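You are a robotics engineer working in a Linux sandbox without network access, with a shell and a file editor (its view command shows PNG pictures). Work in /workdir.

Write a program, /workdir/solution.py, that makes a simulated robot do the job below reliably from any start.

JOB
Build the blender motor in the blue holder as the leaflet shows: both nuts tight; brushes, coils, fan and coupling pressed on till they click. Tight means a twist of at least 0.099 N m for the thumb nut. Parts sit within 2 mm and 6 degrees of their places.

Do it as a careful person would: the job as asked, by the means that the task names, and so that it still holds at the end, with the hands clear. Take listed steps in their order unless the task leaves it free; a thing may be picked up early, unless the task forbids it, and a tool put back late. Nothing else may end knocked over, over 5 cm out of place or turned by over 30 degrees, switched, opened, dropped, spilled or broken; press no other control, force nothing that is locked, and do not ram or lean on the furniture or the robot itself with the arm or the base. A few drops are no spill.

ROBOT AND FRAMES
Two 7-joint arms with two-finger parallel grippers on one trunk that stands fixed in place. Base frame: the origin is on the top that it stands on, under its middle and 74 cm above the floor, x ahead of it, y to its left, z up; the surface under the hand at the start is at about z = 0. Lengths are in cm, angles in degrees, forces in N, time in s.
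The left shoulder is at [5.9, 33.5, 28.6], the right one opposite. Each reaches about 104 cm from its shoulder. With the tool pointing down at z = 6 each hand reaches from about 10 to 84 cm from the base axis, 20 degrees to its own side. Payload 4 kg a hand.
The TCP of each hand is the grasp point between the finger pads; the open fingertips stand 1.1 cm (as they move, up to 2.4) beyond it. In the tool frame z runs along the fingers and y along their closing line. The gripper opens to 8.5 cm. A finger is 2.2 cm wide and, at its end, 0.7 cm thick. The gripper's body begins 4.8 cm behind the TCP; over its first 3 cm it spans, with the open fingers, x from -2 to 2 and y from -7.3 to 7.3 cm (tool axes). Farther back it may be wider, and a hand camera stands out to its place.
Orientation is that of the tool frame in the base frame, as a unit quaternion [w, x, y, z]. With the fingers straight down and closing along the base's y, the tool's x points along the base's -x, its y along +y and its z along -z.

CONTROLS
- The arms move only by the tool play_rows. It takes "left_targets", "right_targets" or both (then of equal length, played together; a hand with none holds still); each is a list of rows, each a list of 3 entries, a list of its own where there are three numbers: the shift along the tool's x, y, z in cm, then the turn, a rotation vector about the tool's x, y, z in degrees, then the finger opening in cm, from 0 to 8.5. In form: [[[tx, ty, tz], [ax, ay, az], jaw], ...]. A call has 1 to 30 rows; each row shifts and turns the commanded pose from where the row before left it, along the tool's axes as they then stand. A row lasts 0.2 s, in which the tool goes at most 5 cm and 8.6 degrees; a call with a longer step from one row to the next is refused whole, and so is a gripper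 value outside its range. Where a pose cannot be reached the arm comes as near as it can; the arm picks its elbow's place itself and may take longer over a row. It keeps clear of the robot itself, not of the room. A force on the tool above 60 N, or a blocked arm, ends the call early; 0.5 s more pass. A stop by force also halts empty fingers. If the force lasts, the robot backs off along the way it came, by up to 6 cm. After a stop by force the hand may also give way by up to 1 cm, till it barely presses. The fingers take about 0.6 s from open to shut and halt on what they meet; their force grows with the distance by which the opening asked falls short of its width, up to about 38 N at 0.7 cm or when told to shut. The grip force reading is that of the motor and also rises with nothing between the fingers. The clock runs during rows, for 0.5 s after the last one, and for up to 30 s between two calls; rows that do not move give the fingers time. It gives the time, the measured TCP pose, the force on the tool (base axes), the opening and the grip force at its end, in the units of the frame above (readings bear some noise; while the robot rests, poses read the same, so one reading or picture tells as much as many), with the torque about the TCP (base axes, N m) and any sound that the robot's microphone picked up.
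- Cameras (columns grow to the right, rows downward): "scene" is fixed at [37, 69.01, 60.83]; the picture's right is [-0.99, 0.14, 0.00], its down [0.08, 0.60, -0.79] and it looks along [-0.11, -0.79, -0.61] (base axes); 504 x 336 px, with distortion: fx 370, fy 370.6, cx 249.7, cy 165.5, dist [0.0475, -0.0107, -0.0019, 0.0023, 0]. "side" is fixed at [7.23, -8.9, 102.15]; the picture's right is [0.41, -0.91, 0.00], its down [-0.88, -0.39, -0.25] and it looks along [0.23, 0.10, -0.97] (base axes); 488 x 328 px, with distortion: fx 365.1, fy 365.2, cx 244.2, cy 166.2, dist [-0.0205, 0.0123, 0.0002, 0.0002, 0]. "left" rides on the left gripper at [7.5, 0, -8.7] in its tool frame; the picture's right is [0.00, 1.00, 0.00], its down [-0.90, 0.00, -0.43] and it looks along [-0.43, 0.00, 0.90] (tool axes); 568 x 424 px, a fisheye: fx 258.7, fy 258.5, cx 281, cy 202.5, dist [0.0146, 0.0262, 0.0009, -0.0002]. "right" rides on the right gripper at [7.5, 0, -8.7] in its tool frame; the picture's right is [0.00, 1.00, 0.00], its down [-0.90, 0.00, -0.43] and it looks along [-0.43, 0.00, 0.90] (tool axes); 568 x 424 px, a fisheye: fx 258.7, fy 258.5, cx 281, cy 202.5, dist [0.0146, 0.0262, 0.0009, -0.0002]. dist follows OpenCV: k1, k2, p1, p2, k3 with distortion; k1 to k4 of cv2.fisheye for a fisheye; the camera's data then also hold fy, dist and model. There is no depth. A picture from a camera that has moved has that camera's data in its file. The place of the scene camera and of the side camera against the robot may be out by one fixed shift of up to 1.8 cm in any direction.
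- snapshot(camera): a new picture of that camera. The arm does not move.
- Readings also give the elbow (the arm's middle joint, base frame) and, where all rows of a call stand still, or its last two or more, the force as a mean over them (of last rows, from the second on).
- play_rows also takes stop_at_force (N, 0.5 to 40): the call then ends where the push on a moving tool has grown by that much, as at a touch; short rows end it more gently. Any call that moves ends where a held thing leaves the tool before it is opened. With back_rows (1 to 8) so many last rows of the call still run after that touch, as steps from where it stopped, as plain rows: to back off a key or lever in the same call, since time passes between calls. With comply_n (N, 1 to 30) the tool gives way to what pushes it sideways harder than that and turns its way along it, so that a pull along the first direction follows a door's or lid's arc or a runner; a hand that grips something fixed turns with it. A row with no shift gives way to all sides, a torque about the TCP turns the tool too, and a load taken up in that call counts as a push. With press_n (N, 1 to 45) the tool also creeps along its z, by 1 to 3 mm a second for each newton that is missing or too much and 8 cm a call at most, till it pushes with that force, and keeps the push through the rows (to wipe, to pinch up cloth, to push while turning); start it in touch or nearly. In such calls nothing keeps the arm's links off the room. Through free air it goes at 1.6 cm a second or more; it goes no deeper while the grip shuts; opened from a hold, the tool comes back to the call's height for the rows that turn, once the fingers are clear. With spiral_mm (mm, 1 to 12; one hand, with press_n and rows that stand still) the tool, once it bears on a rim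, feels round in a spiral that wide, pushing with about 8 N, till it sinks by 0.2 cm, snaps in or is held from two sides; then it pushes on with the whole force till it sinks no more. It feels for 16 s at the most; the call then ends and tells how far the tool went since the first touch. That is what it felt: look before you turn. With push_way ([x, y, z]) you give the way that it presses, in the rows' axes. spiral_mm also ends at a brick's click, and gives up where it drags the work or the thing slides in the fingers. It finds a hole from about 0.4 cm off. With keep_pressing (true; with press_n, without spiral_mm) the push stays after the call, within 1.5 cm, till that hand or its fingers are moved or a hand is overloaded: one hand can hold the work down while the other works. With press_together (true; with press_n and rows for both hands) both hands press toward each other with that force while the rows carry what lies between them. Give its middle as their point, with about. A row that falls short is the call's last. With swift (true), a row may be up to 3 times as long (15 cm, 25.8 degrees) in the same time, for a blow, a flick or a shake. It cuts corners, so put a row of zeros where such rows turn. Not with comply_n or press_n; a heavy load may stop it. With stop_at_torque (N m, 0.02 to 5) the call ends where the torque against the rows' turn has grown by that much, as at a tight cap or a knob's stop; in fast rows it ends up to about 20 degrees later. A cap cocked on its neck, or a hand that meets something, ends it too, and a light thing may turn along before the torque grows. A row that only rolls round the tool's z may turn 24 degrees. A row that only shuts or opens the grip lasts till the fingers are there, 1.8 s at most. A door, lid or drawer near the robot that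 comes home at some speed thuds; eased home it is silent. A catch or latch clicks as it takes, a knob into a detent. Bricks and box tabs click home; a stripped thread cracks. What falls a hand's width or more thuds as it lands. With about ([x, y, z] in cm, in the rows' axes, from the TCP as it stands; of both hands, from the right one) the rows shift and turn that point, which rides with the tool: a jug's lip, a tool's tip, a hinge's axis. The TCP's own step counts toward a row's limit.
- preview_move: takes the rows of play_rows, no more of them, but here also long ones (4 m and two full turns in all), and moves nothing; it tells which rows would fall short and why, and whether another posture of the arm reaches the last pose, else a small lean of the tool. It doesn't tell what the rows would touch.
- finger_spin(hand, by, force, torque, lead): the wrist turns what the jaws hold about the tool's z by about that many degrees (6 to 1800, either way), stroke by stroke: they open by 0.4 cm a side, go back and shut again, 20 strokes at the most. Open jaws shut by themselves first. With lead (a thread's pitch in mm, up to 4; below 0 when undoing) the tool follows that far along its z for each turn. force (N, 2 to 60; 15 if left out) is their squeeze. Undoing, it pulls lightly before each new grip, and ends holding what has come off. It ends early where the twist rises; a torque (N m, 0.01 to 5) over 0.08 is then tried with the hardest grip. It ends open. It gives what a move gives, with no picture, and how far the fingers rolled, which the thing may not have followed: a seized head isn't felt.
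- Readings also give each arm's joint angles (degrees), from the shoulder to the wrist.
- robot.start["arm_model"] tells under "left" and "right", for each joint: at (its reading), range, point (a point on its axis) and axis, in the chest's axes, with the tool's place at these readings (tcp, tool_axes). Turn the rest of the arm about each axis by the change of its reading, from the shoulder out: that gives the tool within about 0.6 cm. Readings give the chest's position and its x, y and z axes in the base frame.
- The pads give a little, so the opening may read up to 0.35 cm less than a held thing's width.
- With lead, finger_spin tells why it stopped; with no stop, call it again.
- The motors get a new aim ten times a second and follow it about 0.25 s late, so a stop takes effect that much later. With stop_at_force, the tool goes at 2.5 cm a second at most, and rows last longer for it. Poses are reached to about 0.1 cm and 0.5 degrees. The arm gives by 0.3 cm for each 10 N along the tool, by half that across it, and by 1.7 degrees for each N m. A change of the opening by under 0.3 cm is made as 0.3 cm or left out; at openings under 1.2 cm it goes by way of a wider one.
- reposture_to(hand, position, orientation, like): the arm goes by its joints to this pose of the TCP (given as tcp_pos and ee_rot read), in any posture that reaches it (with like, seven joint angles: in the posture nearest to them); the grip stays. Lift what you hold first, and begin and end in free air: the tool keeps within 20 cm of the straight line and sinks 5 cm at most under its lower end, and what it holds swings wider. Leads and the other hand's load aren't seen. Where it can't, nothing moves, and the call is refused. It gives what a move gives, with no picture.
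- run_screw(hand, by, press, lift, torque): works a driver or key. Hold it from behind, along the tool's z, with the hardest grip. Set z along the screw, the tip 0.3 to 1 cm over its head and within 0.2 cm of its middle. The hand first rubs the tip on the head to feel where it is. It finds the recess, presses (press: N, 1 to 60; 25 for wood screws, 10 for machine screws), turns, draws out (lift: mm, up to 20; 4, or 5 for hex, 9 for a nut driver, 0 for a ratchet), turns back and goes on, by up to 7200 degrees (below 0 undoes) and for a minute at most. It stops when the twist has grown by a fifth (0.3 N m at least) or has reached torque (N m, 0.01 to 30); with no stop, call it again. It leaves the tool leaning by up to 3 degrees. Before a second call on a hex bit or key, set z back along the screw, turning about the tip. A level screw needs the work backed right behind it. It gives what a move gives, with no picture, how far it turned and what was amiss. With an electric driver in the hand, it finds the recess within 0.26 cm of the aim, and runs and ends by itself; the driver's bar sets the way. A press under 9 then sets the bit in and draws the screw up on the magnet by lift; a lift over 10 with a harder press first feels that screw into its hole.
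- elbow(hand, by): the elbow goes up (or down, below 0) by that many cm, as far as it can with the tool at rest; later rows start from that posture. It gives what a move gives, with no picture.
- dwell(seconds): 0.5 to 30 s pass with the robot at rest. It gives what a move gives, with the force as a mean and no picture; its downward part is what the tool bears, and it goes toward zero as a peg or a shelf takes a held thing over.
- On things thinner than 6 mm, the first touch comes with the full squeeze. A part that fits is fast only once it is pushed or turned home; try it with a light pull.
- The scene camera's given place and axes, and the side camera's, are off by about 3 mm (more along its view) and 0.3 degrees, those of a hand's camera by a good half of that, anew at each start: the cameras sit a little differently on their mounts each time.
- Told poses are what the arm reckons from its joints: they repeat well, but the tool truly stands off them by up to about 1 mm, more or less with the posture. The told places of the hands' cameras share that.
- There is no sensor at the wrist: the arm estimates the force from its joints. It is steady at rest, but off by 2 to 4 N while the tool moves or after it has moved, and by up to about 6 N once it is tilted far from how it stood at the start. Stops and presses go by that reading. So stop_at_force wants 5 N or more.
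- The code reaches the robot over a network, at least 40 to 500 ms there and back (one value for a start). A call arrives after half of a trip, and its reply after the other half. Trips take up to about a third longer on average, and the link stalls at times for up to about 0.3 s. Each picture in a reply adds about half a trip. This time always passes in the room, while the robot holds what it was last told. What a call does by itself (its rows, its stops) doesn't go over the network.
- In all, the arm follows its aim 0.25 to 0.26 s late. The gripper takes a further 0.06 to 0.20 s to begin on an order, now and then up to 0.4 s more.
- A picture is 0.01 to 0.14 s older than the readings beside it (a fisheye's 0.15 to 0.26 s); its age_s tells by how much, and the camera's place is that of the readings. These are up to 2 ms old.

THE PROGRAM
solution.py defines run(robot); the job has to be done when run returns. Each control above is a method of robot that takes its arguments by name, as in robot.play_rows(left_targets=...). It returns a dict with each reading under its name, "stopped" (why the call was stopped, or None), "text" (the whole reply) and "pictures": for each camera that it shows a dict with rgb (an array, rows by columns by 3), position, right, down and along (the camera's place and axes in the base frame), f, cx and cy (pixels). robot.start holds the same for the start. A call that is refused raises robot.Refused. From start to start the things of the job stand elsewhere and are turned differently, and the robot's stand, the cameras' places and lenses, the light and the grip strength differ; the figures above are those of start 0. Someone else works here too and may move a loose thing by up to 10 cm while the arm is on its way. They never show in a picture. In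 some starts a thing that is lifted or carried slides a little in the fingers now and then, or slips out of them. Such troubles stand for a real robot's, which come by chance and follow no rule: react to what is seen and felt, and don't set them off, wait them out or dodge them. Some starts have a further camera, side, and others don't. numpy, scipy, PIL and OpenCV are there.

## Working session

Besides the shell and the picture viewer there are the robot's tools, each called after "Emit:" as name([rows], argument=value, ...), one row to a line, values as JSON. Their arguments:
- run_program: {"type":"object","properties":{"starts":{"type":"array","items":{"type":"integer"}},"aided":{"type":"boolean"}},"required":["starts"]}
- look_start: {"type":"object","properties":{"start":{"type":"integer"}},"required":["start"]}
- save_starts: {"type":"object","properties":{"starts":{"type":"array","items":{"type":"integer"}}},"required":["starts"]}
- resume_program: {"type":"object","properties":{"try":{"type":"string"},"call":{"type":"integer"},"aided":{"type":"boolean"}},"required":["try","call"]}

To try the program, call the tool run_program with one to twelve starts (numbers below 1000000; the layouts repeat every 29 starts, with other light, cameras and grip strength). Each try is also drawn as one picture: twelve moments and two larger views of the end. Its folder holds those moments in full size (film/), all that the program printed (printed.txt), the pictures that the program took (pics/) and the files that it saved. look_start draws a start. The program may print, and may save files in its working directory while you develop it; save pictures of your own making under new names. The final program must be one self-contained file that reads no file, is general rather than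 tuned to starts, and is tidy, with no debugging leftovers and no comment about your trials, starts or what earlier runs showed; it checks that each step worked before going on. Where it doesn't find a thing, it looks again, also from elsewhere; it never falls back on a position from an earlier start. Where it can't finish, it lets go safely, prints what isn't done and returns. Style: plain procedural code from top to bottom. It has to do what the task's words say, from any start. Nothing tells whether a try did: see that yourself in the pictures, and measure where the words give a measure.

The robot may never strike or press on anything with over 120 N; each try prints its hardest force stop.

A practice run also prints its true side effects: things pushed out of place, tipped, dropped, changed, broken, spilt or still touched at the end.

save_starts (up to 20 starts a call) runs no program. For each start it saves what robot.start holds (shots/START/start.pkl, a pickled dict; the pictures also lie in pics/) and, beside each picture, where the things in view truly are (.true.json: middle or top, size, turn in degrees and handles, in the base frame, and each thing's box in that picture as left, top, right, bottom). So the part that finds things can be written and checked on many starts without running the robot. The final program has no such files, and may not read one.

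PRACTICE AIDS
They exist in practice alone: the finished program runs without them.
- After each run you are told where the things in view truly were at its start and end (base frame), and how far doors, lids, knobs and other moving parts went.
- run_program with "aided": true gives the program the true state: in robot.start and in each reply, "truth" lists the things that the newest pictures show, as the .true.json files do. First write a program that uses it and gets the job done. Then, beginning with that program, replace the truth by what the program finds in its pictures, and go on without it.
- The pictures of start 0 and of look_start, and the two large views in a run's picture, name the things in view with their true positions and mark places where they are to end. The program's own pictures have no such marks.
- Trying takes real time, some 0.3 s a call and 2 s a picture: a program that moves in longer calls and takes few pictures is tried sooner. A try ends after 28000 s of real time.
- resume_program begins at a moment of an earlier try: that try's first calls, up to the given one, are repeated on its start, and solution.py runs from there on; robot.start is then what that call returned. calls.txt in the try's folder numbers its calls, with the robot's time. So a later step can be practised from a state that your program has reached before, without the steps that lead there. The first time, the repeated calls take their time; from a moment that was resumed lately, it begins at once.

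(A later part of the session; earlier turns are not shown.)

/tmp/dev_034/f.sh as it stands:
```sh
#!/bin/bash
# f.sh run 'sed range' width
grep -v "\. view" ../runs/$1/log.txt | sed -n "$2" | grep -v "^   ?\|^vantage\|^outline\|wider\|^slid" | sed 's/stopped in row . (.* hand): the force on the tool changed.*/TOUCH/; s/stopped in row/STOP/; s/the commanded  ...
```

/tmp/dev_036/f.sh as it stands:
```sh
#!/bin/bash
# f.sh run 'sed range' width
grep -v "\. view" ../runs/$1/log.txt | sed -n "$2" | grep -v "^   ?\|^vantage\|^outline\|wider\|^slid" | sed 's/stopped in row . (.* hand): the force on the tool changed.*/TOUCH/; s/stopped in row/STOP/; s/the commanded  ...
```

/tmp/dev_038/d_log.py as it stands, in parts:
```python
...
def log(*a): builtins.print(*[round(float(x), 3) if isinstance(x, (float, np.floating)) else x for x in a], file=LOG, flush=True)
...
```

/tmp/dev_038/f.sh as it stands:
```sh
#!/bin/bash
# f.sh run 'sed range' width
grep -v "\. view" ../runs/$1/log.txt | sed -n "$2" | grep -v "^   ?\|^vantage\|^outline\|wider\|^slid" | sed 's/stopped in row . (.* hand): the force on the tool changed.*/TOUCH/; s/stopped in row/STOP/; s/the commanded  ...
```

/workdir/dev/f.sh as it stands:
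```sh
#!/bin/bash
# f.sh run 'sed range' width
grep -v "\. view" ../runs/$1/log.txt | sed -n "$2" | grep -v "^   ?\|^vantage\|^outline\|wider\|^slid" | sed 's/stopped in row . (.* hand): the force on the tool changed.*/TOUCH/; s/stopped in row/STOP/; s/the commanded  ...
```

Emit:
run_program(starts=[349,351,354,355,357,359,360,362,364,367,370,373], aided=true)

```text
start 349: the program ran to its end; ended at 1242 s after 674 calls; force stops 0; side effects: none; picture: runs/040_start349/film.png
truly, at the start (base frame, cm): wound stator middle [85.0, 11.4, 2.5], turned 162.0 degrees; wound rotor middle [51.2, -9.5, 6.7], turned 177.0 degrees; brush plate middle [75.5, 14.5, 1.3], turned 162.0 degrees; bridge bracket middle [82.1, 2.3, 1.6], turned 162.0 degrees; shaft bearing middle [25.6, 13.8, 0.8], turned -157.0 degrees; long spacer middle [19.7, 11.2, 1.4], turned -157.0 degrees; short spacer middle [13.7, 8.6, 0.9], turned -157.0 degrees; shaft bearing middle [28.1, 8.1, 0.8], turned -157.0 degrees; long spacer middle [22.2, 5.5, 1.4], turned -157.0 degrees; short spacer middle [16.2, 2.9, 0.9], turned -157.0 degrees; thumb nut middle [30.6, 2.4, 1.1], turned -157.0 degrees; carbon brush middle [46.2, -15.3, 0.6], turned -144.0 degrees; choke coil middle [74.8, -7.9, 0.6], turned 101.0 degrees; thumb nut middle [24.6, -0.2, 1.1], turned -157.0 degrees; carbon brush middle [40.3, -4.1, 0.6], turned -163.0 degrees; choke coil middle [60.7, 1.6, 0.6], turned -99.0 degrees
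truly, at the end (base frame, cm): wound stator middle [50.0, 5.0, 4.4], turned 179.0 degrees; wound rotor middle [51.2, -9.5, 6.7], turned 177.0 degrees; brush plate middle [75.5, 14.5, 1.3], turned 162.0 degrees; bridge bracket middle [82.1, 2.3, 1.6], turned 162.0 degrees; shaft bearing middle [25.6, 13.8, 0.8], turned -157.0 degrees; long spacer middle [52.2, 5.0, 2.1], turned 166.0 degrees; short spacer middle [47.8, 5.1, 7.2], turned 30.0 degrees; shaft bearing middle [50.0, 5.1, 1.5], turned 149.0 degrees; long spacer middle [47.8, 5.1, 2.1], turned 172.0 degrees; short spacer middle [47.7, 5.0, 6.2], turned 179.0 degrees; thumb nut middle [30.6, 2.4, 1.1], turned -157.0 degrees; carbon brush middle [46.2, -15.3, 0.6], turned -144.0 degrees; choke coil middle [74.8, -7.9, 0.6], turned 101.0 degrees; thumb nut middle [24.6, -0.2, 1.1], turned -157.0 degrees; carbon brush middle [40.3, -4.1, 0.6], turned -163.0 degrees; choke coil middle [60.7, 1.6, 0.6], turned -99.0 degrees
Trying again, because the fingers did not get hold of the bearing.
Trying again, because the long spacer slipped out.
Trying again, because the stator slipped out.
Trying again, because the short spacer slipped out.
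Trying again, because the fingers did not get hold of the short spacer.
Trying again, because the fingers did not get hold of the short spacer.
Trying again, because the fingers did not get hold of the short spacer.
Trying again, because the fingers did not get hold of the short spacer.
Trying again, because the fingers did not get hold of the short spacer.
Not done: the fingers did not get hold of the short spacer; the short spacer is not fitted; the rotor is not fitted; the plate is not fitted; the brush is not fitted; the brush is not fitted; the bridge is not fitted; the bearing is not fitted; the nut is not fitted; the nut is not fitted; the coil is not fitted; the coil is not fitted; the fan is not fitted; the coupling is not fitted

start 351: the program ran to its end; ended at 3536 s after 1581 calls; force stops 0; side effects: none; picture: runs/040_start351/film.png
truly, at the start (base frame, cm): wound stator middle [18.6, -21.3, 2.5], turned 12.0 degrees; wound rotor middle [46.0, 2.7, 6.7], turned -3.0 degrees; brush plate middle [28.4, -19.3, 1.3], turned 12.0 degrees; bridge bracket middle [16.7, -12.0, 1.6], turned 12.0 degrees; shaft bearing middle [63.3, -13.4, 0.8], turned -2.0 degrees; long spacer middle [69.8, -13.6, 1.4], turned -2.0 degrees; short spacer middle [76.3, -13.8, 0.9], turned -2.0 degrees; shaft bearing middle [63.5, -7.2, 0.8], turned -2.0 degrees; long spacer middle [70.0, -7.4, 1.4], turned -2.0 degrees; short spacer middle [76.5, -7.6, 0.9], turned -2.0 degrees; thumb nut middle [63.7, -1.0, 1.1], turned -2.0 degrees; carbon brush middle [48.9, -22.8, 0.6], turned 102.0 degrees; choke coil middle [91.0, -7.8, 0.6], turned -54.0 degrees; thumb nut middle [70.2, -1.2, 1.1], turned -2.0 degrees; carbon brush middle [54.1, -5.4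, 0.6], turned 26.0 degrees; choke coil middle [36.8, 8.7, 0.6], turned 62.0 degrees
truly, at the end (base frame, cm): wound stator middle [45.0, -10.0, 4.4], turned -1.0 degrees; wound rotor middle [45.0, -10.0, 6.8], turned -1.0 degrees; brush plate middle [45.0, -10.0, 6.9], turned -1.0 degrees; bridge bracket middle [45.0, -10.0, 8.2], turned 179.0 degrees; shaft bearing middle [45.0, -10.0, 1.5], turned -16.0 degrees; long spacer middle [47.3, -10.0, 2.1], turned 17.0 degrees; shaft bearing middle [45.0, -10.0, 9.4], turned -31.0 degrees; long spacer middle [42.7, -9.9, 2.1], turned 9.0 degrees; short spacer middle [47.3, -10.0, 6.2], turned 58.0 degrees; thumb nut middle [47.3, -10.1, 9.7], turned 117.0 degrees; carbon brush middle [45.0, -8.2, 7.4], turned -1.0 degrees; choke coil middle [45.0, -12.1, 9.5], turned -157.0 degrees; thumb nut middle [42.8, -10.0, 9.7], turned -79.0 degrees; carbon brush middle [44.9, -11.9, 7.4], turned 180.0 degrees; choke coil middle [45.0, -7.8, 9.5], turned 45.0 degrees; cooling fan middle [45.0, -10.0, 11.4], turned 30.0 degrees
Trying again, because the stator slipped out.
Trying again, because the plate slipped out.
Trying again, because the bridge slipped out.
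Trying again, because the fingers did not get hold of the bridge.
Trying again, because the bearing slipped out.
Trying again, because the nut slipped out.
Trying again, because the coil slipped out.
Trying again, because the coupling slipped out.
The motor is built.

start 354: the program ran to its end; ended at 2870 s after 1399 calls; force stops 0; side effects: none; picture: runs/040_start354/film.png
truly, at the start (base frame, cm): wound stator middle [87.3, 17.9, 2.5], turned 162.0 degrees; wound rotor middle [54.1, -0.4, 6.7], turned -180.0 degrees; brush plate middle [77.8, 21.0, 1.3], turned 162.0 degrees; bridge bracket middle [84.4, 8.8, 1.6], turned 162.0 degrees; shaft bearing middle [31.3, 20.3, 0.8], turned -177.0 degrees; long spacer middle [24.8, 20.0, 1.4], turned -177.0 degrees; short spacer middle [18.3, 19.6, 0.9], turned -177.0 degrees; shaft bearing middle [31.7, 14.1, 0.8], turned -177.0 degrees; long spacer middle [25.2, 13.8, 1.4], turned -177.0 degrees; short spacer middle [18.7, 13.4, 0.9], turned -177.0 degrees; thumb nut middle [32.0, 7.9, 1.1], turned -177.0 degrees; carbon brush middle [44.3, 23.8, 0.6], turned 162.0 degrees; choke coil middle [66.9, -10.8, 0.6], turned 41.0 degrees; thumb nut middle [25.5, 7.6, 1.1], turned -177.0 degrees; carbon brush middle [42.8, 18.6, 0.6], turned 90.0 degrees; choke coil middle [77.9, 14.3, 1.0], turned 134.0 degrees
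truly, at the end (base frame, cm): wound stator middle [55.1, 10.0, 4.4], turned 180.0 degrees; wound rotor middle [55.1, 10.0, 6.8], turned -154.0 degrees; brush plate middle [55.0, 10.0, 6.9], turned 0.0 degrees; bridge bracket middle [55.1, 10.0, 8.2], turned 180.0 degrees; shaft bearing middle [55.1, 10.0, 9.4], turned 180.0 degrees; long spacer middle [57.3, 10.0, 2.1], turned 144.0 degrees; short spacer middle [57.3, 10.0, 6.2], turned -167.0 degrees; shaft bearing middle [55.1, 10.0, 1.5], turned 133.0 degrees; long spacer middle [52.8, 10.0, 2.1], turned 144.0 degrees; short spacer middle [52.8, 10.0, 6.2], turned -164.0 degrees; thumb nut middle [57.3, 10.0, 9.7], turned -119.0 degrees; carbon brush middle [55.0, 11.8, 7.4], turned 0.0 degrees; choke coil middle [55.0, 7.8, 9.5], turned -165.0 degrees; thumb nut middle [52.8, 10.0, 9.7], turned 40.0 degrees; carbon brush middle [55.0, 8.1, 7.4], turned 0.0 degrees; choke coil middle [55.1, 12.1, 9.5], turned 29.0 degrees
Trying again, because the stator slipped out.
Trying again, because something near the stator has moved.
Trying again, because the stator lies otherwise than it seemed.
Trying again, because the rotor slipped out.
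Trying again, because the nut slipped out.
Trying again, because the coil slipped out.
Trying again, because the coupling slipped out.
The motor is built.

start 355: the program ran to its end; ended at 3305 s after 1569 calls; force stops 0; side effects: none; picture: runs/040_start355/film.png
truly, at the start (base frame, cm): wound stator middle [76.4, 7.5, 2.5], turned 180.0 degrees; wound rotor middle [45.8, 2.0, 6.7], turned -179.0 degrees; brush plate middle [66.4, 7.5, 1.3], turned 180.0 degrees; bridge bracket middle [76.4, -2.0, 1.6], turned 180.0 degrees; shaft bearing middle [27.0, 10.2, 0.8], turned 180.0 degrees; long spacer middle [20.5, 10.2, 1.4], turned -180.0 degrees; short spacer middle [14.0, 10.2, 0.9], turned -180.0 degrees; shaft bearing middle [27.0, 4.0, 0.8], turned 180.0 degrees; long spacer middle [20.5, 4.0, 1.4], turned -180.0 degrees; short spacer middle [14.0, 4.0, 0.9], turned -180.0 degrees; thumb nut middle [27.0, -2.2, 1.1], turned -180.0 degrees; carbon brush middle [40.3, -8.3, 0.6], turned 141.0 degrees; choke coil middle [56.6, 9.3, 0.6], turned 152.0 degrees; thumb nut middle [20.5, -2.2, 1.1], turned -180.0 degrees; carbon brush middle [45.2, -5.9, 0.6], turned 155.0 degrees; choke coil middle [3.8, 6.6, 0.6], turned 34.0 degrees
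truly, at the end (base frame, cm): wound stator middle [45.0, 10.0, 4.4], turned 180.0 degrees; wound rotor middle [45.0, 10.0, 6.8], turned -165.0 degrees; brush plate middle [45.0, 10.0, 6.9], turned -1.0 degrees; bridge bracket middle [45.0, 10.0, 8.2], turned 179.0 degrees; shaft bearing middle [45.0, 10.0, 1.5], turned 118.0 degrees; long spacer middle [47.2, 10.0, 2.1], turned 144.0 degrees; short spacer middle [47.3, 10.0, 6.2], turned -176.0 degrees; shaft bearing middle [45.0, 10.0, 9.4], turned 150.0 degrees; long spacer middle [42.7, 10.0, 2.1], turned 148.0 degrees; short spacer middle [42.8, 10.0, 6.2], turned -167.0 degrees; thumb nut middle [47.3, 9.9, 9.7], turned -148.0 degrees; carbon brush middle [45.0, 8.1, 7.4], turned 179.0 degrees; choke coil middle [45.0, 12.2, 9.5], turned -30.0 degrees; thumb nut middle [42.8, 10.0, 9.7], turned -133.0 degrees; carbon brush middle [45.0, 11.8, 7.4], turned -1.0 degrees; choke coil middle [45.0, 7.9, 9.5], turned 15.0 degrees
Trying again, because the bearing slipped out.
Trying again, because the long spacer is not where it was.
Trying again, because the stator slipped out.
Trying again, because something near the stator has moved.
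Trying again, because the rotor slipped out.
Trying again, because the brush slipped out.
Trying again, because the nut slipped out.
Trying again, because the coil slipped out.
Trying again, because the coil slipped out.
Trying again, because the fan slipped out.
The motor is built.

start 357: the program ran to its end; ended at 2161 s after 1107 calls; force stops 0; side effects: none; picture: runs/040_start357/film.png
truly, at the start (base frame, cm): wound stator middle [81.9, -0.4, 2.5], turned -176.0 degrees; wound rotor middle [50.6, -7.7, 6.7], turned -174.0 degrees; brush plate middle [71.9, -1.1, 1.3], turned -176.0 degrees; bridge bracket middle [82.5, -9.9, 1.6], turned -176.0 degrees; shaft bearing middle [27.0, 7.4, 0.8], turned 177.0 degrees; long spacer middle [20.6, 7.7, 1.4], turned 177.0 degrees; short spacer middle [14.1, 8.0, 0.9], turned 177.0 degrees; shaft bearing middle [26.8, 1.2, 0.8], turned 177.0 degrees; long spacer middle [20.3, 1.5, 1.4], turned 177.0 degrees; short spacer middle [13.8, 1.8, 0.9], turned 177.0 degrees; thumb nut middle [26.5, -5.0, 1.1], turned 177.0 degrees; carbon brush middle [37.6, 13.6, 0.6], turned -72.0 degrees; choke coil middle [70.7, 6.9, 0.6], turned 68.0 degrees; thumb nut middle [20.0, -4.7, 1.1], turned 177.0 degrees; carbon brush middle [77.1, -14.4, 1.0], turned -110.0 degrees; choke coil middle [71.3, -13.5, 1.0], turned 149.0 degrees
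truly, at the end (base frame, cm): wound stator middle [52.1, 4.9, 4.8], turned 174.0 degrees; wound rotor middle [52.2, 4.9, 7.2], turned 162.0 degrees; brush plate middle [49.7, 5.1, 6.8], turned 0.0 degrees; bridge bracket middle [82.5, -9.9, 1.6], turned -176.0 degrees; shaft bearing middle [52.2, 4.9, 1.9], turned 110.0 degrees; long spacer middle [49.9, 5.2, 2.5], turned 133.0 degrees; short spacer middle [49.9, 5.2, 6.6], turned 147.0 degrees; shaft bearing middle [26.8, 1.2, 0.8], turned 177.0 degrees; long spacer middle [54.4, 4.7, 2.5], turned 119.0 degrees; short spacer middle [54.4, 4.7, 6.6], turned 115.0 degrees; thumb nut middle [26.5, -5.0, 1.1], turned 177.0 degrees; carbon brush middle [37.6, 13.6, 0.6], turned -72.0 degrees; choke coil middle [60.0, 28.0, 0.6], turned 179.0 degrees; thumb nut middle [20.0, -4.7, 1.1], turned 177.0 degrees; carbon brush middle [77.1, -14.4, 1.0], turned -118.0 degrees; choke coil middle [71.3, -13.6, 1.0], turned 149.0 degrees
Trying again, because the bearing slipped out.
Trying again, because the stator slipped out.
Trying again, because the short spacer is not where it was.
Trying again, because the rotor slipped out.
Trying again, because the plate slipped out.
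Trying again, because there is no way to take the plate.
Not done: no plate was found; the plate is not fitted; the brush is not fitted; the brush is not fitted; the bridge is not fitted; the bearing is not fitted; the nut is not fitted; the nut is not fitted; the coil is not fitted; the coil is not fitted; the fan is not fitted; the coupling is not fitted

start 359: the program ran to its end; ended at 4275 s after 2466 calls; force stops 0; side effects: none; picture: runs/040_start359/film.png
truly, at the start (base frame, cm): wound stator middle [19.0, -8.7, 2.5], turned -1.0 degrees; wound rotor middle [49.7, 7.9, 6.7], turned -2.0 degrees; brush plate middle [29.0, -8.8, 1.3], turned -1.0 degrees; bridge bracket middle [19.1, 0.8, 1.6], turned -1.0 degrees; shaft bearing middle [62.3, -13.7, 0.8], turned -16.0 degrees; long spacer middle [68.6, -15.5, 1.4], turned -16.0 degrees; short spacer middle [74.8, -17.3, 0.9], turned -16.0 degrees; shaft bearing middle [64.0, -7.7, 0.8], turned -16.0 degrees; long spacer middle [70.3, -9.5, 1.4], turned -16.0 degrees; short spacer middle [76.5, -11.3, 0.9], turned -16.0 degrees; thumb nut middle [65.8, -1.7, 1.1], turned -16.0 degrees; carbon brush middle [28.1, 25.1, 0.6], turned 63.0 degrees; choke coil middle [26.2, 5.2, 1.4], turned -105.0 degrees; thumb nut middle [72.0, -3.5, 1.1], turned -16.0 degrees; carbon brush middle [69.8, 7.4, 0.6], turned -95.0 degrees; choke coil middle [52.3, 1.5, 0.6], turned -1.0 degrees
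truly, at the end (base frame, cm): wound stator middle [50.1, -5.0, 4.4], turned 0.0 degrees; wound rotor middle [50.1, -5.0, 6.8], turned -6.0 degrees; brush plate middle [50.0, -5.0, 6.9], turned 0.0 degrees; bridge bracket middle [50.1, -5.0, 8.2], turned 180.0 degrees; shaft bearing middle [50.1, -5.0, 9.4], turned -30.0 degrees; long spacer middle [52.3, -5.0, 2.1], turned 36.0 degrees; short spacer middle [52.3, -5.0, 6.2], turned 59.0 degrees; shaft bearing middle [50.1, -5.0, 1.5], turned -27.0 degrees; long spacer middle [47.8, -5.0, 2.1], turned 0.0 degrees; short spacer middle [47.8, -5.0, 6.2], turned 31.0 degrees; thumb nut middle [52.3, -5.0, 9.7], turned 24.0 degrees; carbon brush middle [50.0, -3.2, 7.4], turned 0.0 degrees; choke coil middle [50.1, -2.9, 9.5], turned 18.0 degrees; thumb nut middle [47.8, -5.0, 9.7], turned -52.0 degrees; carbon brush middle [50.0, -6.9, 7.4], turned 0.0 degrees; choke coil middle [50.0, -7.2, 9.5], turned 75.0 degrees
Trying again, because the bearing slipped out.
Trying again, because the long spacer slipped out.
Trying again, because the rotor slipped out.
Trying again, because the plate slipped out.
Trying again, because the brush slipped out.
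Trying again, because the nut slipped out.
Trying again, because the nut slipped out.
Trying again, because the nut slipped out.
Trying again, because the coil did not go in.
Trying again, because the fan did not go in.
Trying again, because the fan slipped out.
Trying again, because the coupling slipped out.
The motor is built.

start 360: the program ran to its end; ended at 3194 s after 1654 calls; force stops 0; side effects: none; picture: runs/040_start360/film.png
truly, at the start (base frame, cm): wound stator middle [20.4, 22.4, 2.5], turned -88.0 degrees; wound rotor middle [35.9, -9.3, 6.7], turned -98.0 degrees; brush plate middle [20.8, 12.5, 1.3], turned -88.0 degrees; bridge bracket middle [29.9, 22.9, 1.6], turned -88.0 degrees; shaft bearing middle [17.4, -32.3, 0.8], turned -91.0 degrees; long spacer middle [17.3, -38.8, 1.4], turned -91.0 degrees; short spacer middle [17.3, -45.3, 0.9], turned -91.0 degrees; shaft bearing middle [23.6, -32.4, 0.8], turned -91.0 degrees; long spacer middle [23.5, -38.9, 1.4], turned -91.0 degrees; short spacer middle [23.5, -45.4, 0.9], turned -91.0 degrees; thumb nut middle [29.8, -32.5, 1.1], turned -91.0 degrees; carbon brush middle [12.7, 25.7, 0.8], turned 168.0 degrees; choke coil middle [22.0, -32.7, 1.0], turned 179.0 degrees; thumb nut middle [29.7, -39.0, 1.1], turned -91.0 degrees; carbon brush middle [39.5, 23.7, 0.6], turned -17.0 degrees; choke coil middle [30.7, -30.2, 1.0], turned 161.0 degrees
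truly, at the end (base frame, cm): wound stator middle [25.0, -10.0, 4.4], turned -90.0 degrees; wound rotor middle [25.0, -10.0, 6.8], turned -121.0 degrees; brush plate middle [25.1, -10.0, 6.9], turned -90.0 degrees; bridge bracket middle [25.1, -10.0, 8.2], turned -90.0 degrees; shaft bearing middle [25.0, -10.1, 9.4], turned 150.0 degrees; long spacer middle [25.1, -7.8, 2.1], turned 106.0 degrees; short spacer middle [25.1, -7.8, 6.2], turned -151.0 degrees; shaft bearing middle [25.0, -10.1, 1.5], turned -90.0 degrees; long spacer middle [25.0, -12.3, 2.1], turned -120.0 degrees; short spacer middle [25.0, -12.3, 6.2], turned -44.0 degrees; thumb nut middle [25.0, -12.3, 9.7], turned -142.0 degrees; carbon brush middle [23.2, -10.0, 7.4], turned -90.0 degrees; choke coil middle [27.2, -10.1, 9.5], turned 18.0 degrees; thumb nut middle [25.0, -7.8, 9.7], turned -158.0 degrees; carbon brush middle [26.9, -10.0, 7.4], turned 89.0 degrees; choke coil middle [22.9, -10.0, 9.5], turned 90.0 degrees
Trying again, because the fingers did not get hold of the coil.
Trying again, because the coil slipped out.
Trying again, because the long spacer slipped out.
Trying again, because the short spacer slipped out.
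Trying again, because the short spacer slipped out.
Trying again, because the rotor slipped out.
Trying again, because the brush slipped out.
Trying again, because the fingers did not get hold of the brush.
Trying again, because the fingers did not get hold of the brush.
Trying again, because the bridge slipped out.
Trying again, because the nut slipped out.
Trying again, because the coupling slipped out.
The motor is built.

start 362: the program ran to its end; ended at 1770 s after 945 calls; force stops 0; side effects: none; picture: runs/040_start362/film.png
truly, at the start (base frame, cm): wound stator middle [75.6, 15.9, 2.5], turned 174.0 degrees; wound rotor middle [49.4, -8.8, 6.7], turned -173.0 degrees; brush plate middle [65.6, 17.0, 1.3], turned 174.0 degrees; bridge bracket middle [74.6, 6.5, 1.6], turned 174.0 degrees; shaft bearing middle [25.6, 13.2, 0.8], turned -161.0 degrees; long spacer middle [19.5, 11.1, 1.4], turned -161.0 degrees; short spacer middle [13.3, 9.0, 0.9], turned -161.0 degrees; shaft bearing middle [27.6, 7.3, 0.8], turned -161.0 degrees; long spacer middle [21.5, 5.2, 1.4], turned -161.0 degrees; short spacer middle [15.3, 3.1, 0.9], turned -161.0 degrees; thumb nut middle [29.6, 1.4, 1.1], turned -161.0 degrees; carbon brush middle [64.8, 24.9, 0.8], turned 77.0 degrees; choke coil middle [61.0, 9.7, 1.0], turned -74.0 degrees; thumb nut middle [23.4, -0.7, 1.1], turned -161.0 degrees; carbon brush middle [67.8, 9.4, 1.0], turned 107.0 degrees; choke coil middle [47.0, 13.2, 0.6], turned -114.0 degrees
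truly, at the end (base frame, cm): wound stator middle [52.7, 5.1, 4.8], turned 180.0 degrees; wound rotor middle [52.7, 5.2, 7.2], turned -173.0 degrees; brush plate middle [50.3, 5.1, 6.8], turned 175.0 degrees; bridge bracket middle [74.5, 6.5, 1.6], turned 174.0 degrees; shaft bearing middle [25.6, 13.2, 0.8], turned -161.0 degrees; long spacer middle [50.4, 5.1, 2.5], turned 169.0 degrees; short spacer middle [50.4, 5.1, 6.6], turned -178.0 degrees; shaft bearing middle [52.7, 5.1, 1.9], turned 145.0 degrees; long spacer middle [54.9, 5.1, 2.5], turned 172.0 degrees; short spacer middle [54.9, 5.1, 6.6], turned -154.0 degrees; thumb nut middle [29.6, 1.4, 1.1], turned -161.0 degrees; carbon brush middle [64.8, 24.9, 0.8], turned 77.0 degrees; choke coil middle [61.0, 9.7, 1.0], turned -74.0 degrees; thumb nut middle [25.7, 4.2, 1.1], turned -164.0 degrees; carbon brush middle [67.8, 9.4, 1.0], turned 133.0 degrees; choke coil middle [47.0, 13.2, 0.6], turned -114.0 degrees
Trying again, because the plate slipped out.
Not done: no plate was found; the plate is not fitted; the brush is not fitted; the brush is not fitted; the bridge is not fitted; the bearing is not fitted; the nut is not fitted; the nut is not fitted; the coil is not fitted; the coil is not fitted; the fan is not fitted; the coupling is not fitted

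start 364: the program ran to its end; ended at 2727 s after 1256 calls; force stops 0; side effects: none; picture: runs/040_start364/film.png
truly, at the start (base frame, cm): wound stator middle [78.6, 4.6, 2.5], turned -177.0 degrees; wound rotor middle [50.1, -6.7, 6.7], turned 158.0 degrees; brush plate middle [68.6, 4.1, 1.3], turned -177.0 degrees; bridge bracket middle [79.1, -4.9, 1.6], turned -177.0 degrees; shaft bearing middle [31.1, 6.7, 0.8], turned 164.0 degrees; long spacer middle [24.9, 8.6, 1.4], turned 164.0 degrees; short spacer middle [18.6, 10.4, 0.9], turned 164.0 degrees; shaft bearing middle [29.3, 0.8, 0.8], turned 164.0 degrees; long spacer middle [23.1, 2.6, 1.4], turned 164.0 degrees; short spacer middle [16.9, 4.5, 0.9], turned 164.0 degrees; thumb nut middle [27.6, -5.2, 1.1], turned 164.0 degrees; carbon brush middle [92.0, 7.2, 0.6], turned -7.0 degrees; choke coil middle [23.6, -3.4, 1.0], turned 149.0 degrees; thumb nut middle [21.4, -3.3, 1.1], turned 164.0 degrees; carbon brush middle [34.5, -16.4, 0.6], turned 41.0 degrees; choke coil middle [52.9, -18.7, 0.6], turned -99.0 degrees
truly, at the end (base frame, cm): wound stator middle [50.0, 5.0, 4.4], turned 0.0 degrees; wound rotor middle [50.0, 5.0, 6.8], turned 166.0 degrees; brush plate middle [50.0, 5.0, 6.9], turned 180.0 degrees; bridge bracket middle [50.0, 5.0, 8.2], turned 180.0 degrees; shaft bearing middle [50.0, 5.0, 1.5], turned 78.0 degrees; long spacer middle [52.3, 5.0, 2.1], turned 133.0 degrees; shaft bearing middle [50.0, 5.0, 9.4], turned 150.0 degrees; long spacer middle [47.8, 5.0, 2.1], turned 137.0 degrees; thumb nut middle [52.3, 5.0, 9.7], turned 174.0 degrees; carbon brush middle [50.0, 3.1, 7.4], turned 0.0 degrees; choke coil middle [50.0, 2.8, 9.5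], turned 16.0 degrees; thumb nut middle [47.8, 5.0, 9.7], turned 129.0 degrees; carbon brush middle [50.0, 6.8, 7.4], turned -180.0 degrees; choke coil middle [50.0, 7.1, 9.5], turned 12.0 degrees; cooling fan middle [50.0, 5.0, 11.4], turned -180.0 degrees; star coupling middle [50.0, 5.0, 12.9], turned -90.0 degrees
Trying again, because the bearing slipped out.
Trying again, because the long spacer slipped out.
Trying again, because the stator slipped out.
Trying again, because the short spacer slipped out.
Trying again, because the plate slipped out.
The motor is built.

start 367: the program ran to its end; ended at 5828 s after 3361 calls; force stops 0; side effects: none; picture: runs/040_start367/film.png
truly, at the start (base frame, cm): wound stator middle [84.2, 12.8, 2.5], turned -179.0 degrees; wound rotor middle [55.1, -2.6, 6.7], turned 173.0 degrees; brush plate middle [74.2, 12.6, 1.3], turned -179.0 degrees; bridge bracket middle [84.5, 3.3, 1.6], turned -179.0 degrees; shaft bearing middle [37.0, 10.2, 0.8], turned 180.0 degrees; long spacer middle [30.5, 10.2, 1.4], turned -180.0 degrees; short spacer middle [24.0, 10.2, 0.9], turned -180.0 degrees; shaft bearing middle [37.0, 4.0, 0.8], turned 180.0 degrees; long spacer middle [30.5, 4.0, 1.4], turned -180.0 degrees; short spacer middle [24.0, 4.0, 0.9], turned -180.0 degrees; thumb nut middle [37.0, -2.2, 1.1], turned -180.0 degrees; carbon brush middle [63.3, 13.4, 0.6], turned 1.0 degrees; choke coil middle [20.0, -8.9, 0.6], turned 9.0 degrees; thumb nut middle [30.5, -2.2, 1.1], turned -180.0 degrees; carbon brush middle [40.5, 22.2, 0.6], turned 58.0 degrees; choke coil middle [50.6, 18.5, 0.6], turned -50.0 degrees
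truly, at the end (base frame, cm): wound stator middle [55.0, 9.9, 4.4], turned -1.0 degrees; wound rotor middle [55.0, 9.9, 6.8], turned -165.0 degrees; brush plate middle [55.0, 9.9, 6.9], turned 180.0 degrees; bridge bracket middle [55.0, 9.9, 8.2], turned -148.0 degrees; shaft bearing middle [55.0, 9.9, 1.5], turned 134.0 degrees; shaft bearing middle [55.0, 9.9, 9.4], turned -119.0 degrees; long spacer middle [57.3, 9.9, 2.1], turned 107.0 degrees; short spacer middle [57.3, 9.9, 6.2], turned -177.0 degrees; thumb nut middle [52.8, 10.0, 9.7], turned 135.0 degrees; carbon brush middle [55.1, 11.8, 7.4], turned -1.0 degrees; choke coil middle [53.8, 15.6, 0.6], turned 177.0 degrees; thumb nut middle [57.3, 9.9, 9.7], turned 157.0 degrees; carbon brush middle [55.0, 8.1, 7.4], turned 2.0 degrees; choke coil middle [67.0, 26.9, 0.6], turned 30.0 degrees; cooling fan middle [74.5, 3.1, 0.9], turned -179.0 degrees; star coupling middle [24.0, -2.2, 1.3], turned 180.0 degrees
Trying again, because the long spacer slipped out.
Trying again, because the long spacer slipped out.
Trying again, because the stator slipped out.
Trying again, because the short spacer slipped out.
Trying again, because the rotor slipped out.
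Trying again, because the plate slipped out.
Trying again, because the bridge slipped out.
Trying again, because the bearing slipped out.
Trying again, because the coil slipped out.
Trying again, because the coil slipped out.
Trying again, because the coil slipped out.
Trying again, because the right arm touched something.
Trying again, because the right arm touched something.
Trying again, because the coil slipped out.
Not done: the coil did not stay in its place; the coil is not fitted; the fan is not fitted; the coupling is not fitted

start 370: the program ran to its end; ended at 964 s after 595 calls; force stops 0; side effects: mo rotor is still touched; picture: runs/040_start370/film.png
truly, at the start (base frame, cm): wound stator middle [79.0, 6.0, 2.5], turned 164.0 degrees; wound rotor middle [45.8, -11.1, 6.7], turned 170.0 degrees; brush plate middle [69.4, 8.7, 1.3], turned 164.0 degrees; bridge bracket middle [76.5, -3.1, 1.6], turned 164.0 degrees; shaft bearing middle [25.4, 7.4, 0.8], turned -179.0 degrees; long spacer middle [18.9, 7.3, 1.4], turned -179.0 degrees; short spacer middle [12.4, 7.2, 0.9], turned -179.0 degrees; shaft bearing middle [25.5, 1.2, 0.8], turned -179.0 degrees; long spacer middle [19.0, 1.1, 1.4], turned -179.0 degrees; short spacer middle [12.5, 1.0, 0.9], turned -179.0 degrees; thumb nut middle [25.6, -5.0, 1.1], turned -179.0 degrees; carbon brush middle [41.6, 19.5, 0.6], turned 100.0 degrees; choke coil middle [32.3, 14.7, 0.6], turned -164.0 degrees; thumb nut middle [19.1, -5.1, 1.1], turned -179.0 degrees; carbon brush middle [43.8, -3.8, 0.6], turned -89.0 degrees; choke coil middle [9.6, -19.7, 0.6], turned 23.0 degrees
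truly, at the end (base frame, cm): wound stator middle [45.0, 5.0, 4.4], turned -180.0 degrees; wound rotor middle [17.9, 77.7, 43.1], turned -61.0 degrees; brush plate middle [69.4, 8.7, 1.3], turned 164.0 degrees; bridge bracket middle [76.5, -3.1, 1.6], turned 164.0 degrees; shaft bearing middle [45.0, 5.0, 1.5], turned 120.0 degrees; long spacer middle [47.3, 5.0, 2.1], turned 105.0 degrees; short spacer middle [47.3, 5.0, 6.2], turned 180.0 degrees; shaft bearing middle [25.5, 1.2, 0.8], turned -179.0 degrees; long spacer middle [42.7, 5.0, 2.1], turned 126.0 degrees; short spacer middle [42.8, 5.0, 6.2], turned -165.0 degrees; thumb nut middle [25.6, -5.0, 1.1], turned -179.0 degrees; carbon brush middle [41.6, 19.5, 0.6], turned 100.0 degrees; choke coil middle [32.3, 14.7, 0.6], turned -164.0 degrees; thumb nut middle [19.1, -5.1, 1.1], turned -179.0 degrees; carbon brush middle [43.8, -3.8, 0.6], turned -89.0 degrees; choke coil middle [9.6, -19.7, 0.6], turned 23.0 degrees
Trying again, because the long spacer slipped out.
Trying again, because the fingers did not get hold of the short spacer.
Trying again, because the rotor did not go in.
Trying again, because the stand is not where it was.
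Trying again, because the stand is not where it was.
Trying again, because the stand is not where it was.
Trying again, because the stand is not where it was.
Trying again, because the stand is not where it was.
Not done: the stand is not where it was; the rotor is not fitted; the plate is not fitted; the brush is not fitted; the brush is not fitted; the bridge is not fitted; the bearing is not fitted; the nut is not fitted; the nut is not fitted; the coil is not fitted; the coil is not fitted; the fan is not fitted; the coupling is not fitted

start 373: the program ran to its end; ended at 2130 s after 1157 calls; force stops 0; side effects: none; picture: runs/040_start373/film.png
truly, at the start (base frame, cm): wound stator middle [80.7, 2.5, 2.5], turned -179.0 degrees; wound rotor middle [49.7, -10.7, 6.7], turned 169.0 degrees; brush plate middle [70.7, 2.2, 1.3], turned -179.0 degrees; bridge bracket middle [80.9, -7.0, 1.6], turned -179.0 degrees; shaft bearing middle [28.7, 0.5, 0.8], turned 173.0 degrees; long spacer middle [22.2, 1.2, 1.4], turned 173.0 degrees; short spacer middle [15.7, 2.0, 0.9], turned 173.0 degrees; shaft bearing middle [27.9, -5.7, 0.8], turned 173.0 degrees; long spacer middle [21.5, -4.9, 1.4], turned 173.0 degrees; short spacer middle [15.0, -4.2, 0.9], turned 173.0 degrees; thumb nut middle [27.2, -11.8, 1.1], turned 173.0 degrees; carbon brush middle [36.8, 9.8, 0.6], turned 106.0 degrees; choke coil middle [24.1, 23.5, 0.6], turned 15.0 degrees; thumb nut middle [20.7, -11.1, 1.1], turned 173.0 degrees; carbon brush middle [69.4, -10.6, 1.2], turned -109.0 degrees; choke coil middle [31.8, 1.4, 1.0], turned 108.0 degrees
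truly, at the end (base frame, cm): wound stator middle [52.3, 4.8, 4.8], turned 165.0 degrees; wound rotor middle [52.2, 4.8, 7.2], turned 157.0 degrees; brush plate middle [49.9, 5.3, 6.8], turned 169.0 degrees; bridge bracket middle [80.9, -6.9, 1.6], turned -179.0 degrees; shaft bearing middle [52.2, 4.8, 1.9], turned 115.0 degrees; long spacer middle [54.4, 4.2, 2.5], turned 114.0 degrees; shaft bearing middle [27.9, -5.7, 0.8], turned 173.0 degrees; long spacer middle [50.0, 5.4, 2.5], turned -168.0 degrees; short spacer middle [50.0, 5.3, 6.6], turned -177.0 degrees; thumb nut middle [27.2, -11.8, 1.1], turned 173.0 degrees; carbon brush middle [36.8, 9.8, 0.6], turned 106.0 degrees; choke coil middle [24.1, 23.5, 0.6], turned 15.0 degrees; thumb nut middle [20.7, -11.1, 1.1], turned 173.0 degrees; carbon brush middle [69.3, -10.4, 1.2], turned -108.0 degrees; choke coil middle [31.8, 1.4, 1.0], turned 108.0 degrees; cooling fan middle [70.9, -7.2, 0.9], turned -179.0 degrees
Trying again, because the long spacer slipped out.
Trying again, because the stator slipped out.
Trying again, because something near the stator has moved.
Trying again, because the rotor slipped out.
Trying again, because there is no way to take the plate.
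Trying again, because the plate slipped out.
Not done: no plate was found; the plate is not fitted; the brush is not fitted; the brush is not fitted; the bridge is not fitted; the bearing is not fitted; the nut is not fitted; the nut is not fitted; the coil is not fitted; the coil is not fitted; the fan is not fitted; the coupling is not fitted
```

```bash
cd /workdir/dev; for r in 362 357; do n=$(grep -n "DROP plate" ../runs/040_start$r/log.txt | tail -1 | cut -d: -f1); ./f.sh 040_start$r "$((n-7)),$((n+45))p" 150 | grep -v repo | head -26; echo ======; done; for r in 362 357 373; do grep -n "^inspect\|DROP plate" ../runs/040_start$r/log.txt | awk -F: '/DROP/{print "idx", i; next} {i++}'; done
```

```text
437 play r 3 [50.19 4.97 15.56] F [0. 0. 0.] w 5.6 35.3 
438 play r 3 [50.19 5.01 12.59] F [-0. -0. -1.] w 5.6 35.9 
439 play r 3 [50.12 4.95 15.56] F [1. 0. -2.] w 5.6 35.8 
440 play r 3 [50.81 1.05 15.59] F [1. 2. -0.] w 5.6 35.5 
442 play r 3 [50.17 4.95 15.55] F [-1. -1. 0.] w 5.6 35.9 
443 play r 3 [50.12 4.98 12.58] F [0. 2. -0.] w 5.6 35.7 
grip plate 87 moved [0. 0. 0.] q 0.21 | wide [-0.21 -0.01 0.05] [0.03 -4.77 -0.03] q 0.253 | true [-0.1 0.06 -0.1] 36
fit holder [86, 87] [50.03 5.03 0.] moved [-0.08 0.07 -0.] [0. 0. 0.09] q 0.481
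445 play r 2 {'saf': 6} [50.07 5.07 11.63] F [1. 0. 1.] w 5.6 36.1 
446 play r 8 {'saf': 5} [50.12 5.08 8.83] F [0. 1. 2.] w 5.6 35.3 TOUCH
truth brush plate off [-0.09 -0.07 0.15] tilt 37 yaw 176.0 z [5.4, 9.8] | host [-2.7 -0.1 2.8] tilt 0 [2.7, 6.9]
left [0.06 0.04 0.55] mouth 3.4 0 0
truth brush plate off [-0.09 -0.07 0.15] tilt 37 yaw 176.0 z [5.4, 9.8] | host [-2.7 -0.1 2.8] tilt 0 [2.7, 6.9]
447 play r 2 [50.12 5.07 8.82] F [0. 1. 2.] w 6.48 0.0 
448 play r 4 [50.08 5.05 12.85] F [-0. 0. 1.] w 6.48 0.0 
449 play r 3 [50.09 5.09 15.83] F [1. 2. 0.] w 6.48 0.0 
450 play r 3 [50.69 1.08 15.9] F [1. 1. 1.] w 6.48 0.0 
452 play r 3 [50.08 5.05 15.79] F [1. -2. 1.] w 6.48 0.0 
453 play r 3 [50.11 5.07 12.82] F [-0. -1. -1.] w 6.48 0.1 
fit plate [88, 89] [50.04 5.16 6.82] moved [0.01 0.12 0.12] [-0. 0. -0.84] q 0.332
forget plate [50.03 5.03 6.9]
fit fan [88] [64.71 7.65 0.4] moved [0.11 0.14 0.] [-0. -0. 0.46] q 0.825
fit coil [88, 89] [46.57 12.27 0.61] moved [-0.01 -0.02 0.] [0.14 -0. -0.] q 0.652
fit coil [88, 89] [60. 9.5 1.01] moved [-0.01 -0.03 -0.] [0.58 0. 0.] q 0.633
truth brush plate off [0.27 0.07 -0.1] tilt 56 yaw 175.0 z [4.2, 9.3] | host [-2.4 -0. 2.] tilt 0 [2.7, 6.9]
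=== step plate 2 call 454
======
truth choke coil off [0.04 0.04 -0.04] tilt 90 yaw 179.0 z [-0.1, 1.4]
487 play l 2 [59.2 27.97 2.63] F [2. 0. -1.] w 2.88 0.1 
488 play l 4 [59.24 28.03 6.62] F [0. -1. -2.] w 2.88 0.1 
489 play l 3 [59.2 24.04 6.64] F [-0. 0. -1.] w 2.88 0.0 
491 play l 3 [59.21 28.08 6.67] F [1. -0. -0.] w 2.88 0.0 
fit coil [99, 100] [59.98 29.06 0.61] moved [-0.02 0.01 -0.] [-0.24 0. 0.] q 0.69
truth choke coil off [0.03 -0.01 -0.01] tilt 90 yaw 179.0 z [-0.2, 1.3]
=== step plate 2 call 492
plan plate None
plan plate None
plan plate None
plan plate None
plan plate None
plan plate None
plan plate None
plan plate None
plan drag plate left [-2. -3.46 0.] [-0. 0. -1.] [0.87 -0.5 -0.]
493 play l 2 [59.22 28.06 6.67] F [1. -0. -0.] w 0.0 26.9 
496 play l 4 {'saf': 7} [67.76 1.34 4.42] F [1. -0. -0.] w 0.0 26.4 
497 play l 5 {'press_n': 6, } [67.86 1.25 4.18] F [1. 0. 5.] w 0.0 26.7 
truth brush plate off [0.01 0.07 -0.05] tilt 15 yaw 179.0 z [0.3, 2.3]
498 play l 16 {'press_n': 6, } [66.17 -2.05 4.36] F [3. 4. 6.] w 0.0 23.3 
truth brush plate off [0.61 0.73 0.45] tilt 0 yaw -179.0 z [1.6, 2.0]
499 play l 4 [65.77 -2.17 6.76] F [-1. -0. -2.] w 0.0 26.9 
draw_back short [0.4 0.12 0.6]
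500 play l 2 [66.15 -2.06 7.29] F [-2. 1. -1.] w 0.0 26.8 
======
idx 4
idx 9
idx 10
```

View /workdir/runs/040_start362/film.png

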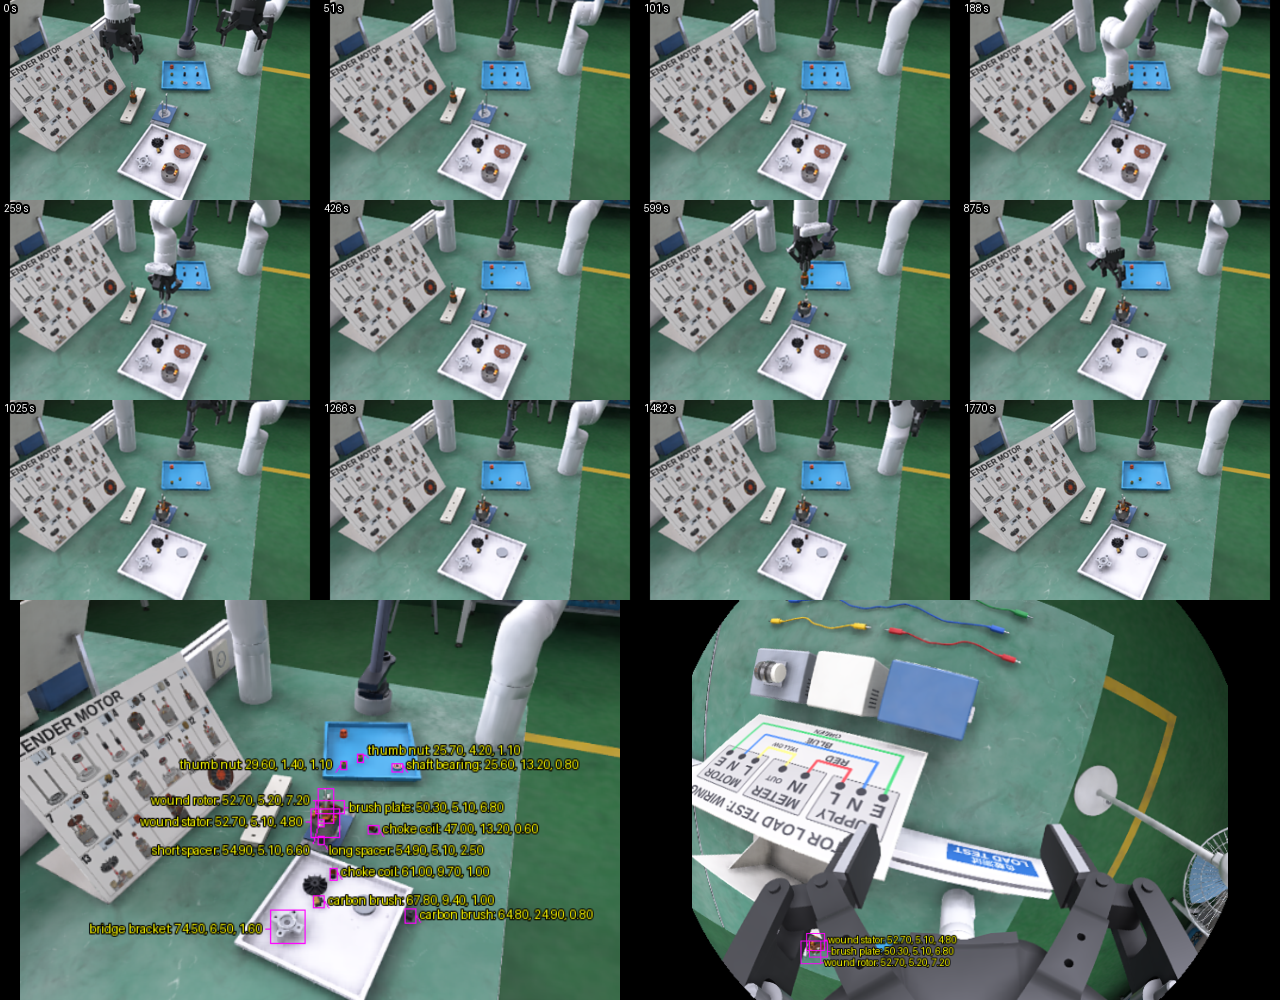

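```bash
cd /workdir/dev; cat > g.sh <<'EOF'
#!/bin/bash
# g.sh run pattern nth before after width
grep -v "\. view" ../runs/$1/log.txt > /tmp/g.txt; n=$(grep -n "$2" /tmp/g.txt | sed -n "${3}p" | cut -d: -f1); ./f.sh $1 "$((n-$4)),$((n+$5))p" ${6:-140}
EOF
chmod +x g.sh; ./g.sh 040_start362 "DROP plate" 1 14 95 150 | grep -v "repo" | head -70
```

```text
fit brush [77, 78] [64.79 24.93 1.58] moved [0.01 -0.02 0.] [0. 0. 0.76] q 0.515
 colours brush 0.515 0.605
fit coil [77] [59.96 9.42 1.01] moved [-0.06 -0.09 -0.] [-0.58 0. -0.] q 0.691
389 play l 2 [65.7 17.01 5.66] F [-1. 1. 0.] w 6.56 0.1 
390 play l 3 {'saf': 7} [65.66 16.99 2.66] F [-2. 0. 1.] w 6.56 0.2 
fit plate [77, 78, 79] [65.62 16.98 1.1] moved [-0.01 -0. 0.] [-0. -0. -0.03] q 0.636
392 play l 2 [65.67 16.99 2.7] F [-2. 0. 1.] w 5.6 35.6 
393 play l 3 [65.69 16.99 4.16] F [-2. 2. -1.] w 5.6 35.5 
394 play l 5 [65.69 16.95 19.99] F [-2. 1. 1.] w 5.6 35.9 
396 play l 3 [50.11 5.12 15.6] F [-2. 2. -0.] w 5.6 36.0 
397 play l 3 [50.14 5.09 12.59] F [-0. 1. 3.] w 5.6 36.3 
398 play l 3 [50.12 5.04 15.66] F [-0. 2. 0.] w 5.6 35.9 
DROP plate [50.08 5.03 14.26]
399 play l 9 [50.09 5.06 15.58] F [-2. 1. 1.] w 0.0 28.7 
forget plate [50.05 5.05 14.18]
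400 play l 2 [50.09 5.06 15.57] F [-2. 1. 1.] w 6.52 0.0 
TROUBLE the plate slipped out
=== step plate 1 call 400
401 play l 2 [50.09 5.06 15.57] F [-2. 1. 1.] w 8.52 0.1 
402 play l 3 [50.14 5.06 20.09] F [-2. 2. 0.] w 8.52 0.1 
406 play l 3 [57.73 6.68 13.12] F [-0. 2. -1.] w 8.52 0.2 
408 play l 2 [57.73 6.67 13.16] F [-0. 2. -1.] w 8.52 0.0 
411 play l 2 [50.2 14.93 14.61] F [-2. 2. 1.] w 8.52 0.0 
412 play l 3 [50.19 14.97 20.03] F [-0. 1. 1.] w 8.52 0.1 
414 play l 3 [42.7 6.76 13.13] F [-1. 4. 1.] w 8.52 0.0 
fit holder [80, 81, 82] [50.11 4.96 0.] moved [0.07 -0.11 0.] [0. -0. -0.09] q 0.53
alike plate 0.412 0.649
inspect [50.04 5.07 6.9] ('plate', [50.11, 5.2 , 9.5]), [0.18, 0.12, 0.97]), [0.85, 0.51, 0.7]))
plan plate ('right', [1.37, 5.63, 1. , 0.9]), 'to', [50., 5., 7.]), [0., -0., 1.]))
416 play r 2 [17.85 -77.24 49.49] F [-0. -1. -0.] w 6.56 0.1 
417 play l 3 [42.71 6.69 20.01] F [-0. 2. 0.] w 8.52 0.1 
425 play r 2 [51.3 5.74 15.29] F [1. -0. 1.] w 6.56 0.0 
426 play r 3 [51.53 1.86 15.61] F [-0. -1. -0.] w 6.56 0.0 
428 play r 3 [51.26 5.84 15.18] F [2. 0. 1.] w 6.56 0.0 
fit plate [83, 84] [50.1 5.29 9.35] moved [0.03 0.11 0.04] [0.3 0.77 -0.17] q 0.776
alike plate 0.741 0.524
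fit coil [83, 84] [46.58 12.29 0.61] moved [0.01 0.01 0.] [0.12 -0. 0.] q 0.684
fit coil [83, 84] [60.02 9.53 1.01] moved [0.05 0.11 0.] [0.28 -0. 0.] q 0.794
430 play r 2 [50.97 5.78 13.82] F [0. 0. 0.] w 6.56 0.2 
431 play r 3 {'saf': 7} [50.42 5.51 10.83] F [2. 1. 0.] w 6.56 0.0 
fit plate [83, 84, 85] [50.09 5.29 9.31] moved [-0.02 -0. -0.03] [-0.04 -0.01 0.03] q 0.769
433 play r 2 [50.41 5.48 10.85] F [2. 1. 0.] w 5.6 35.1 
434 play r 5 [50.42 5.46 15.35] F [-1. 1. -6.] w 5.6 35.4 
435 play r 3 [50.47 5.47 19.93] F [0. 1. -5.] w 5.6 35.5 
437 play r 3 [50.19 4.97 15.56] F [0. 0. 0.] w 5.6 35.3 
438 play r 3 [50.19 5.01 12.59] F [-0. -0. -1.] w 5.6 35.9 
439 play r 3 [50.12 4.95 15.56] F [1. 0. -2.] w 5.6 35.8 
440 play r 3 [50.81 1.05 15.59] F [1. 2. -0.] w 5.6 35.5 
442 play r 3 [50.17 4.95 15.55] F [-1. -1. 0.] w 5.6 35.9 
443 play r 3 [50.12 4.98 12.58] F [0. 2. -0.] w 5.6 35.7 
grip plate 87 moved [0. 0. 0.] q 0.21 | wide [-0.21 -0.01 0.05] [0.03 -4.77 -0.03] q 0.253 | true [-0.1 0.06 -0.1] 36
fit holder [86, 87] [50.03 5.03 0.] moved [-0.08 0.07 -0.] [0. 0. 0.09] q 0.481
445 play r 2 {'saf': 6} [50.07 5.07 11.63] F [1. 0. 1.] w 5.6 36.1 
446 play r 8 {'saf': 5} [50.12 5.08 8.83] F [0. 1. 2.] w 5.6 35.3 TOUCH
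truth brush plate off [-0.09 -0.07 0.15] tilt 37 yaw 176.0 z [5.4, 9.8] | host [-2.7 -0.1 2.8] tilt 0 [2.7, 6.9]
left [0.06 0.04 0.55] mouth 3.4 0 0
truth brush plate off [-0.09 -0.07 0.15] tilt 37 yaw 176.0 z [5.4, 9.8] | host [-2.7 -0.1 2.8] tilt 0 [2.7, 6.9]
447 play r 2 [50.12 5.07 8.82] F [0. 1. 2.] w 6.48 0.0 
448 play r 4 [50.08 5.05 12.85] F [-0. 0. 1.] w 6.48 0.0 
449 play r 3 [50.09 5.09 15.83] F [1. 2. 0.] w 6.48 0.0 
450 play r 3 [50.69 1.08 15.9] F [1. 1. 1.] w 6.48 0.0 
452 play r 3 [50.08 5.05 15.79] F [1. -2. 1.] w 6.48 0.0 
453 play r 3 [50.11 5.07 12.82] F [-0. -1. -1.] w 6.48 0.1 
fit plate [88, 89] [50.04 5.16 6.82] moved [0.01 0.12 0.12] [-0. 0. -0.84] q 0.332
```

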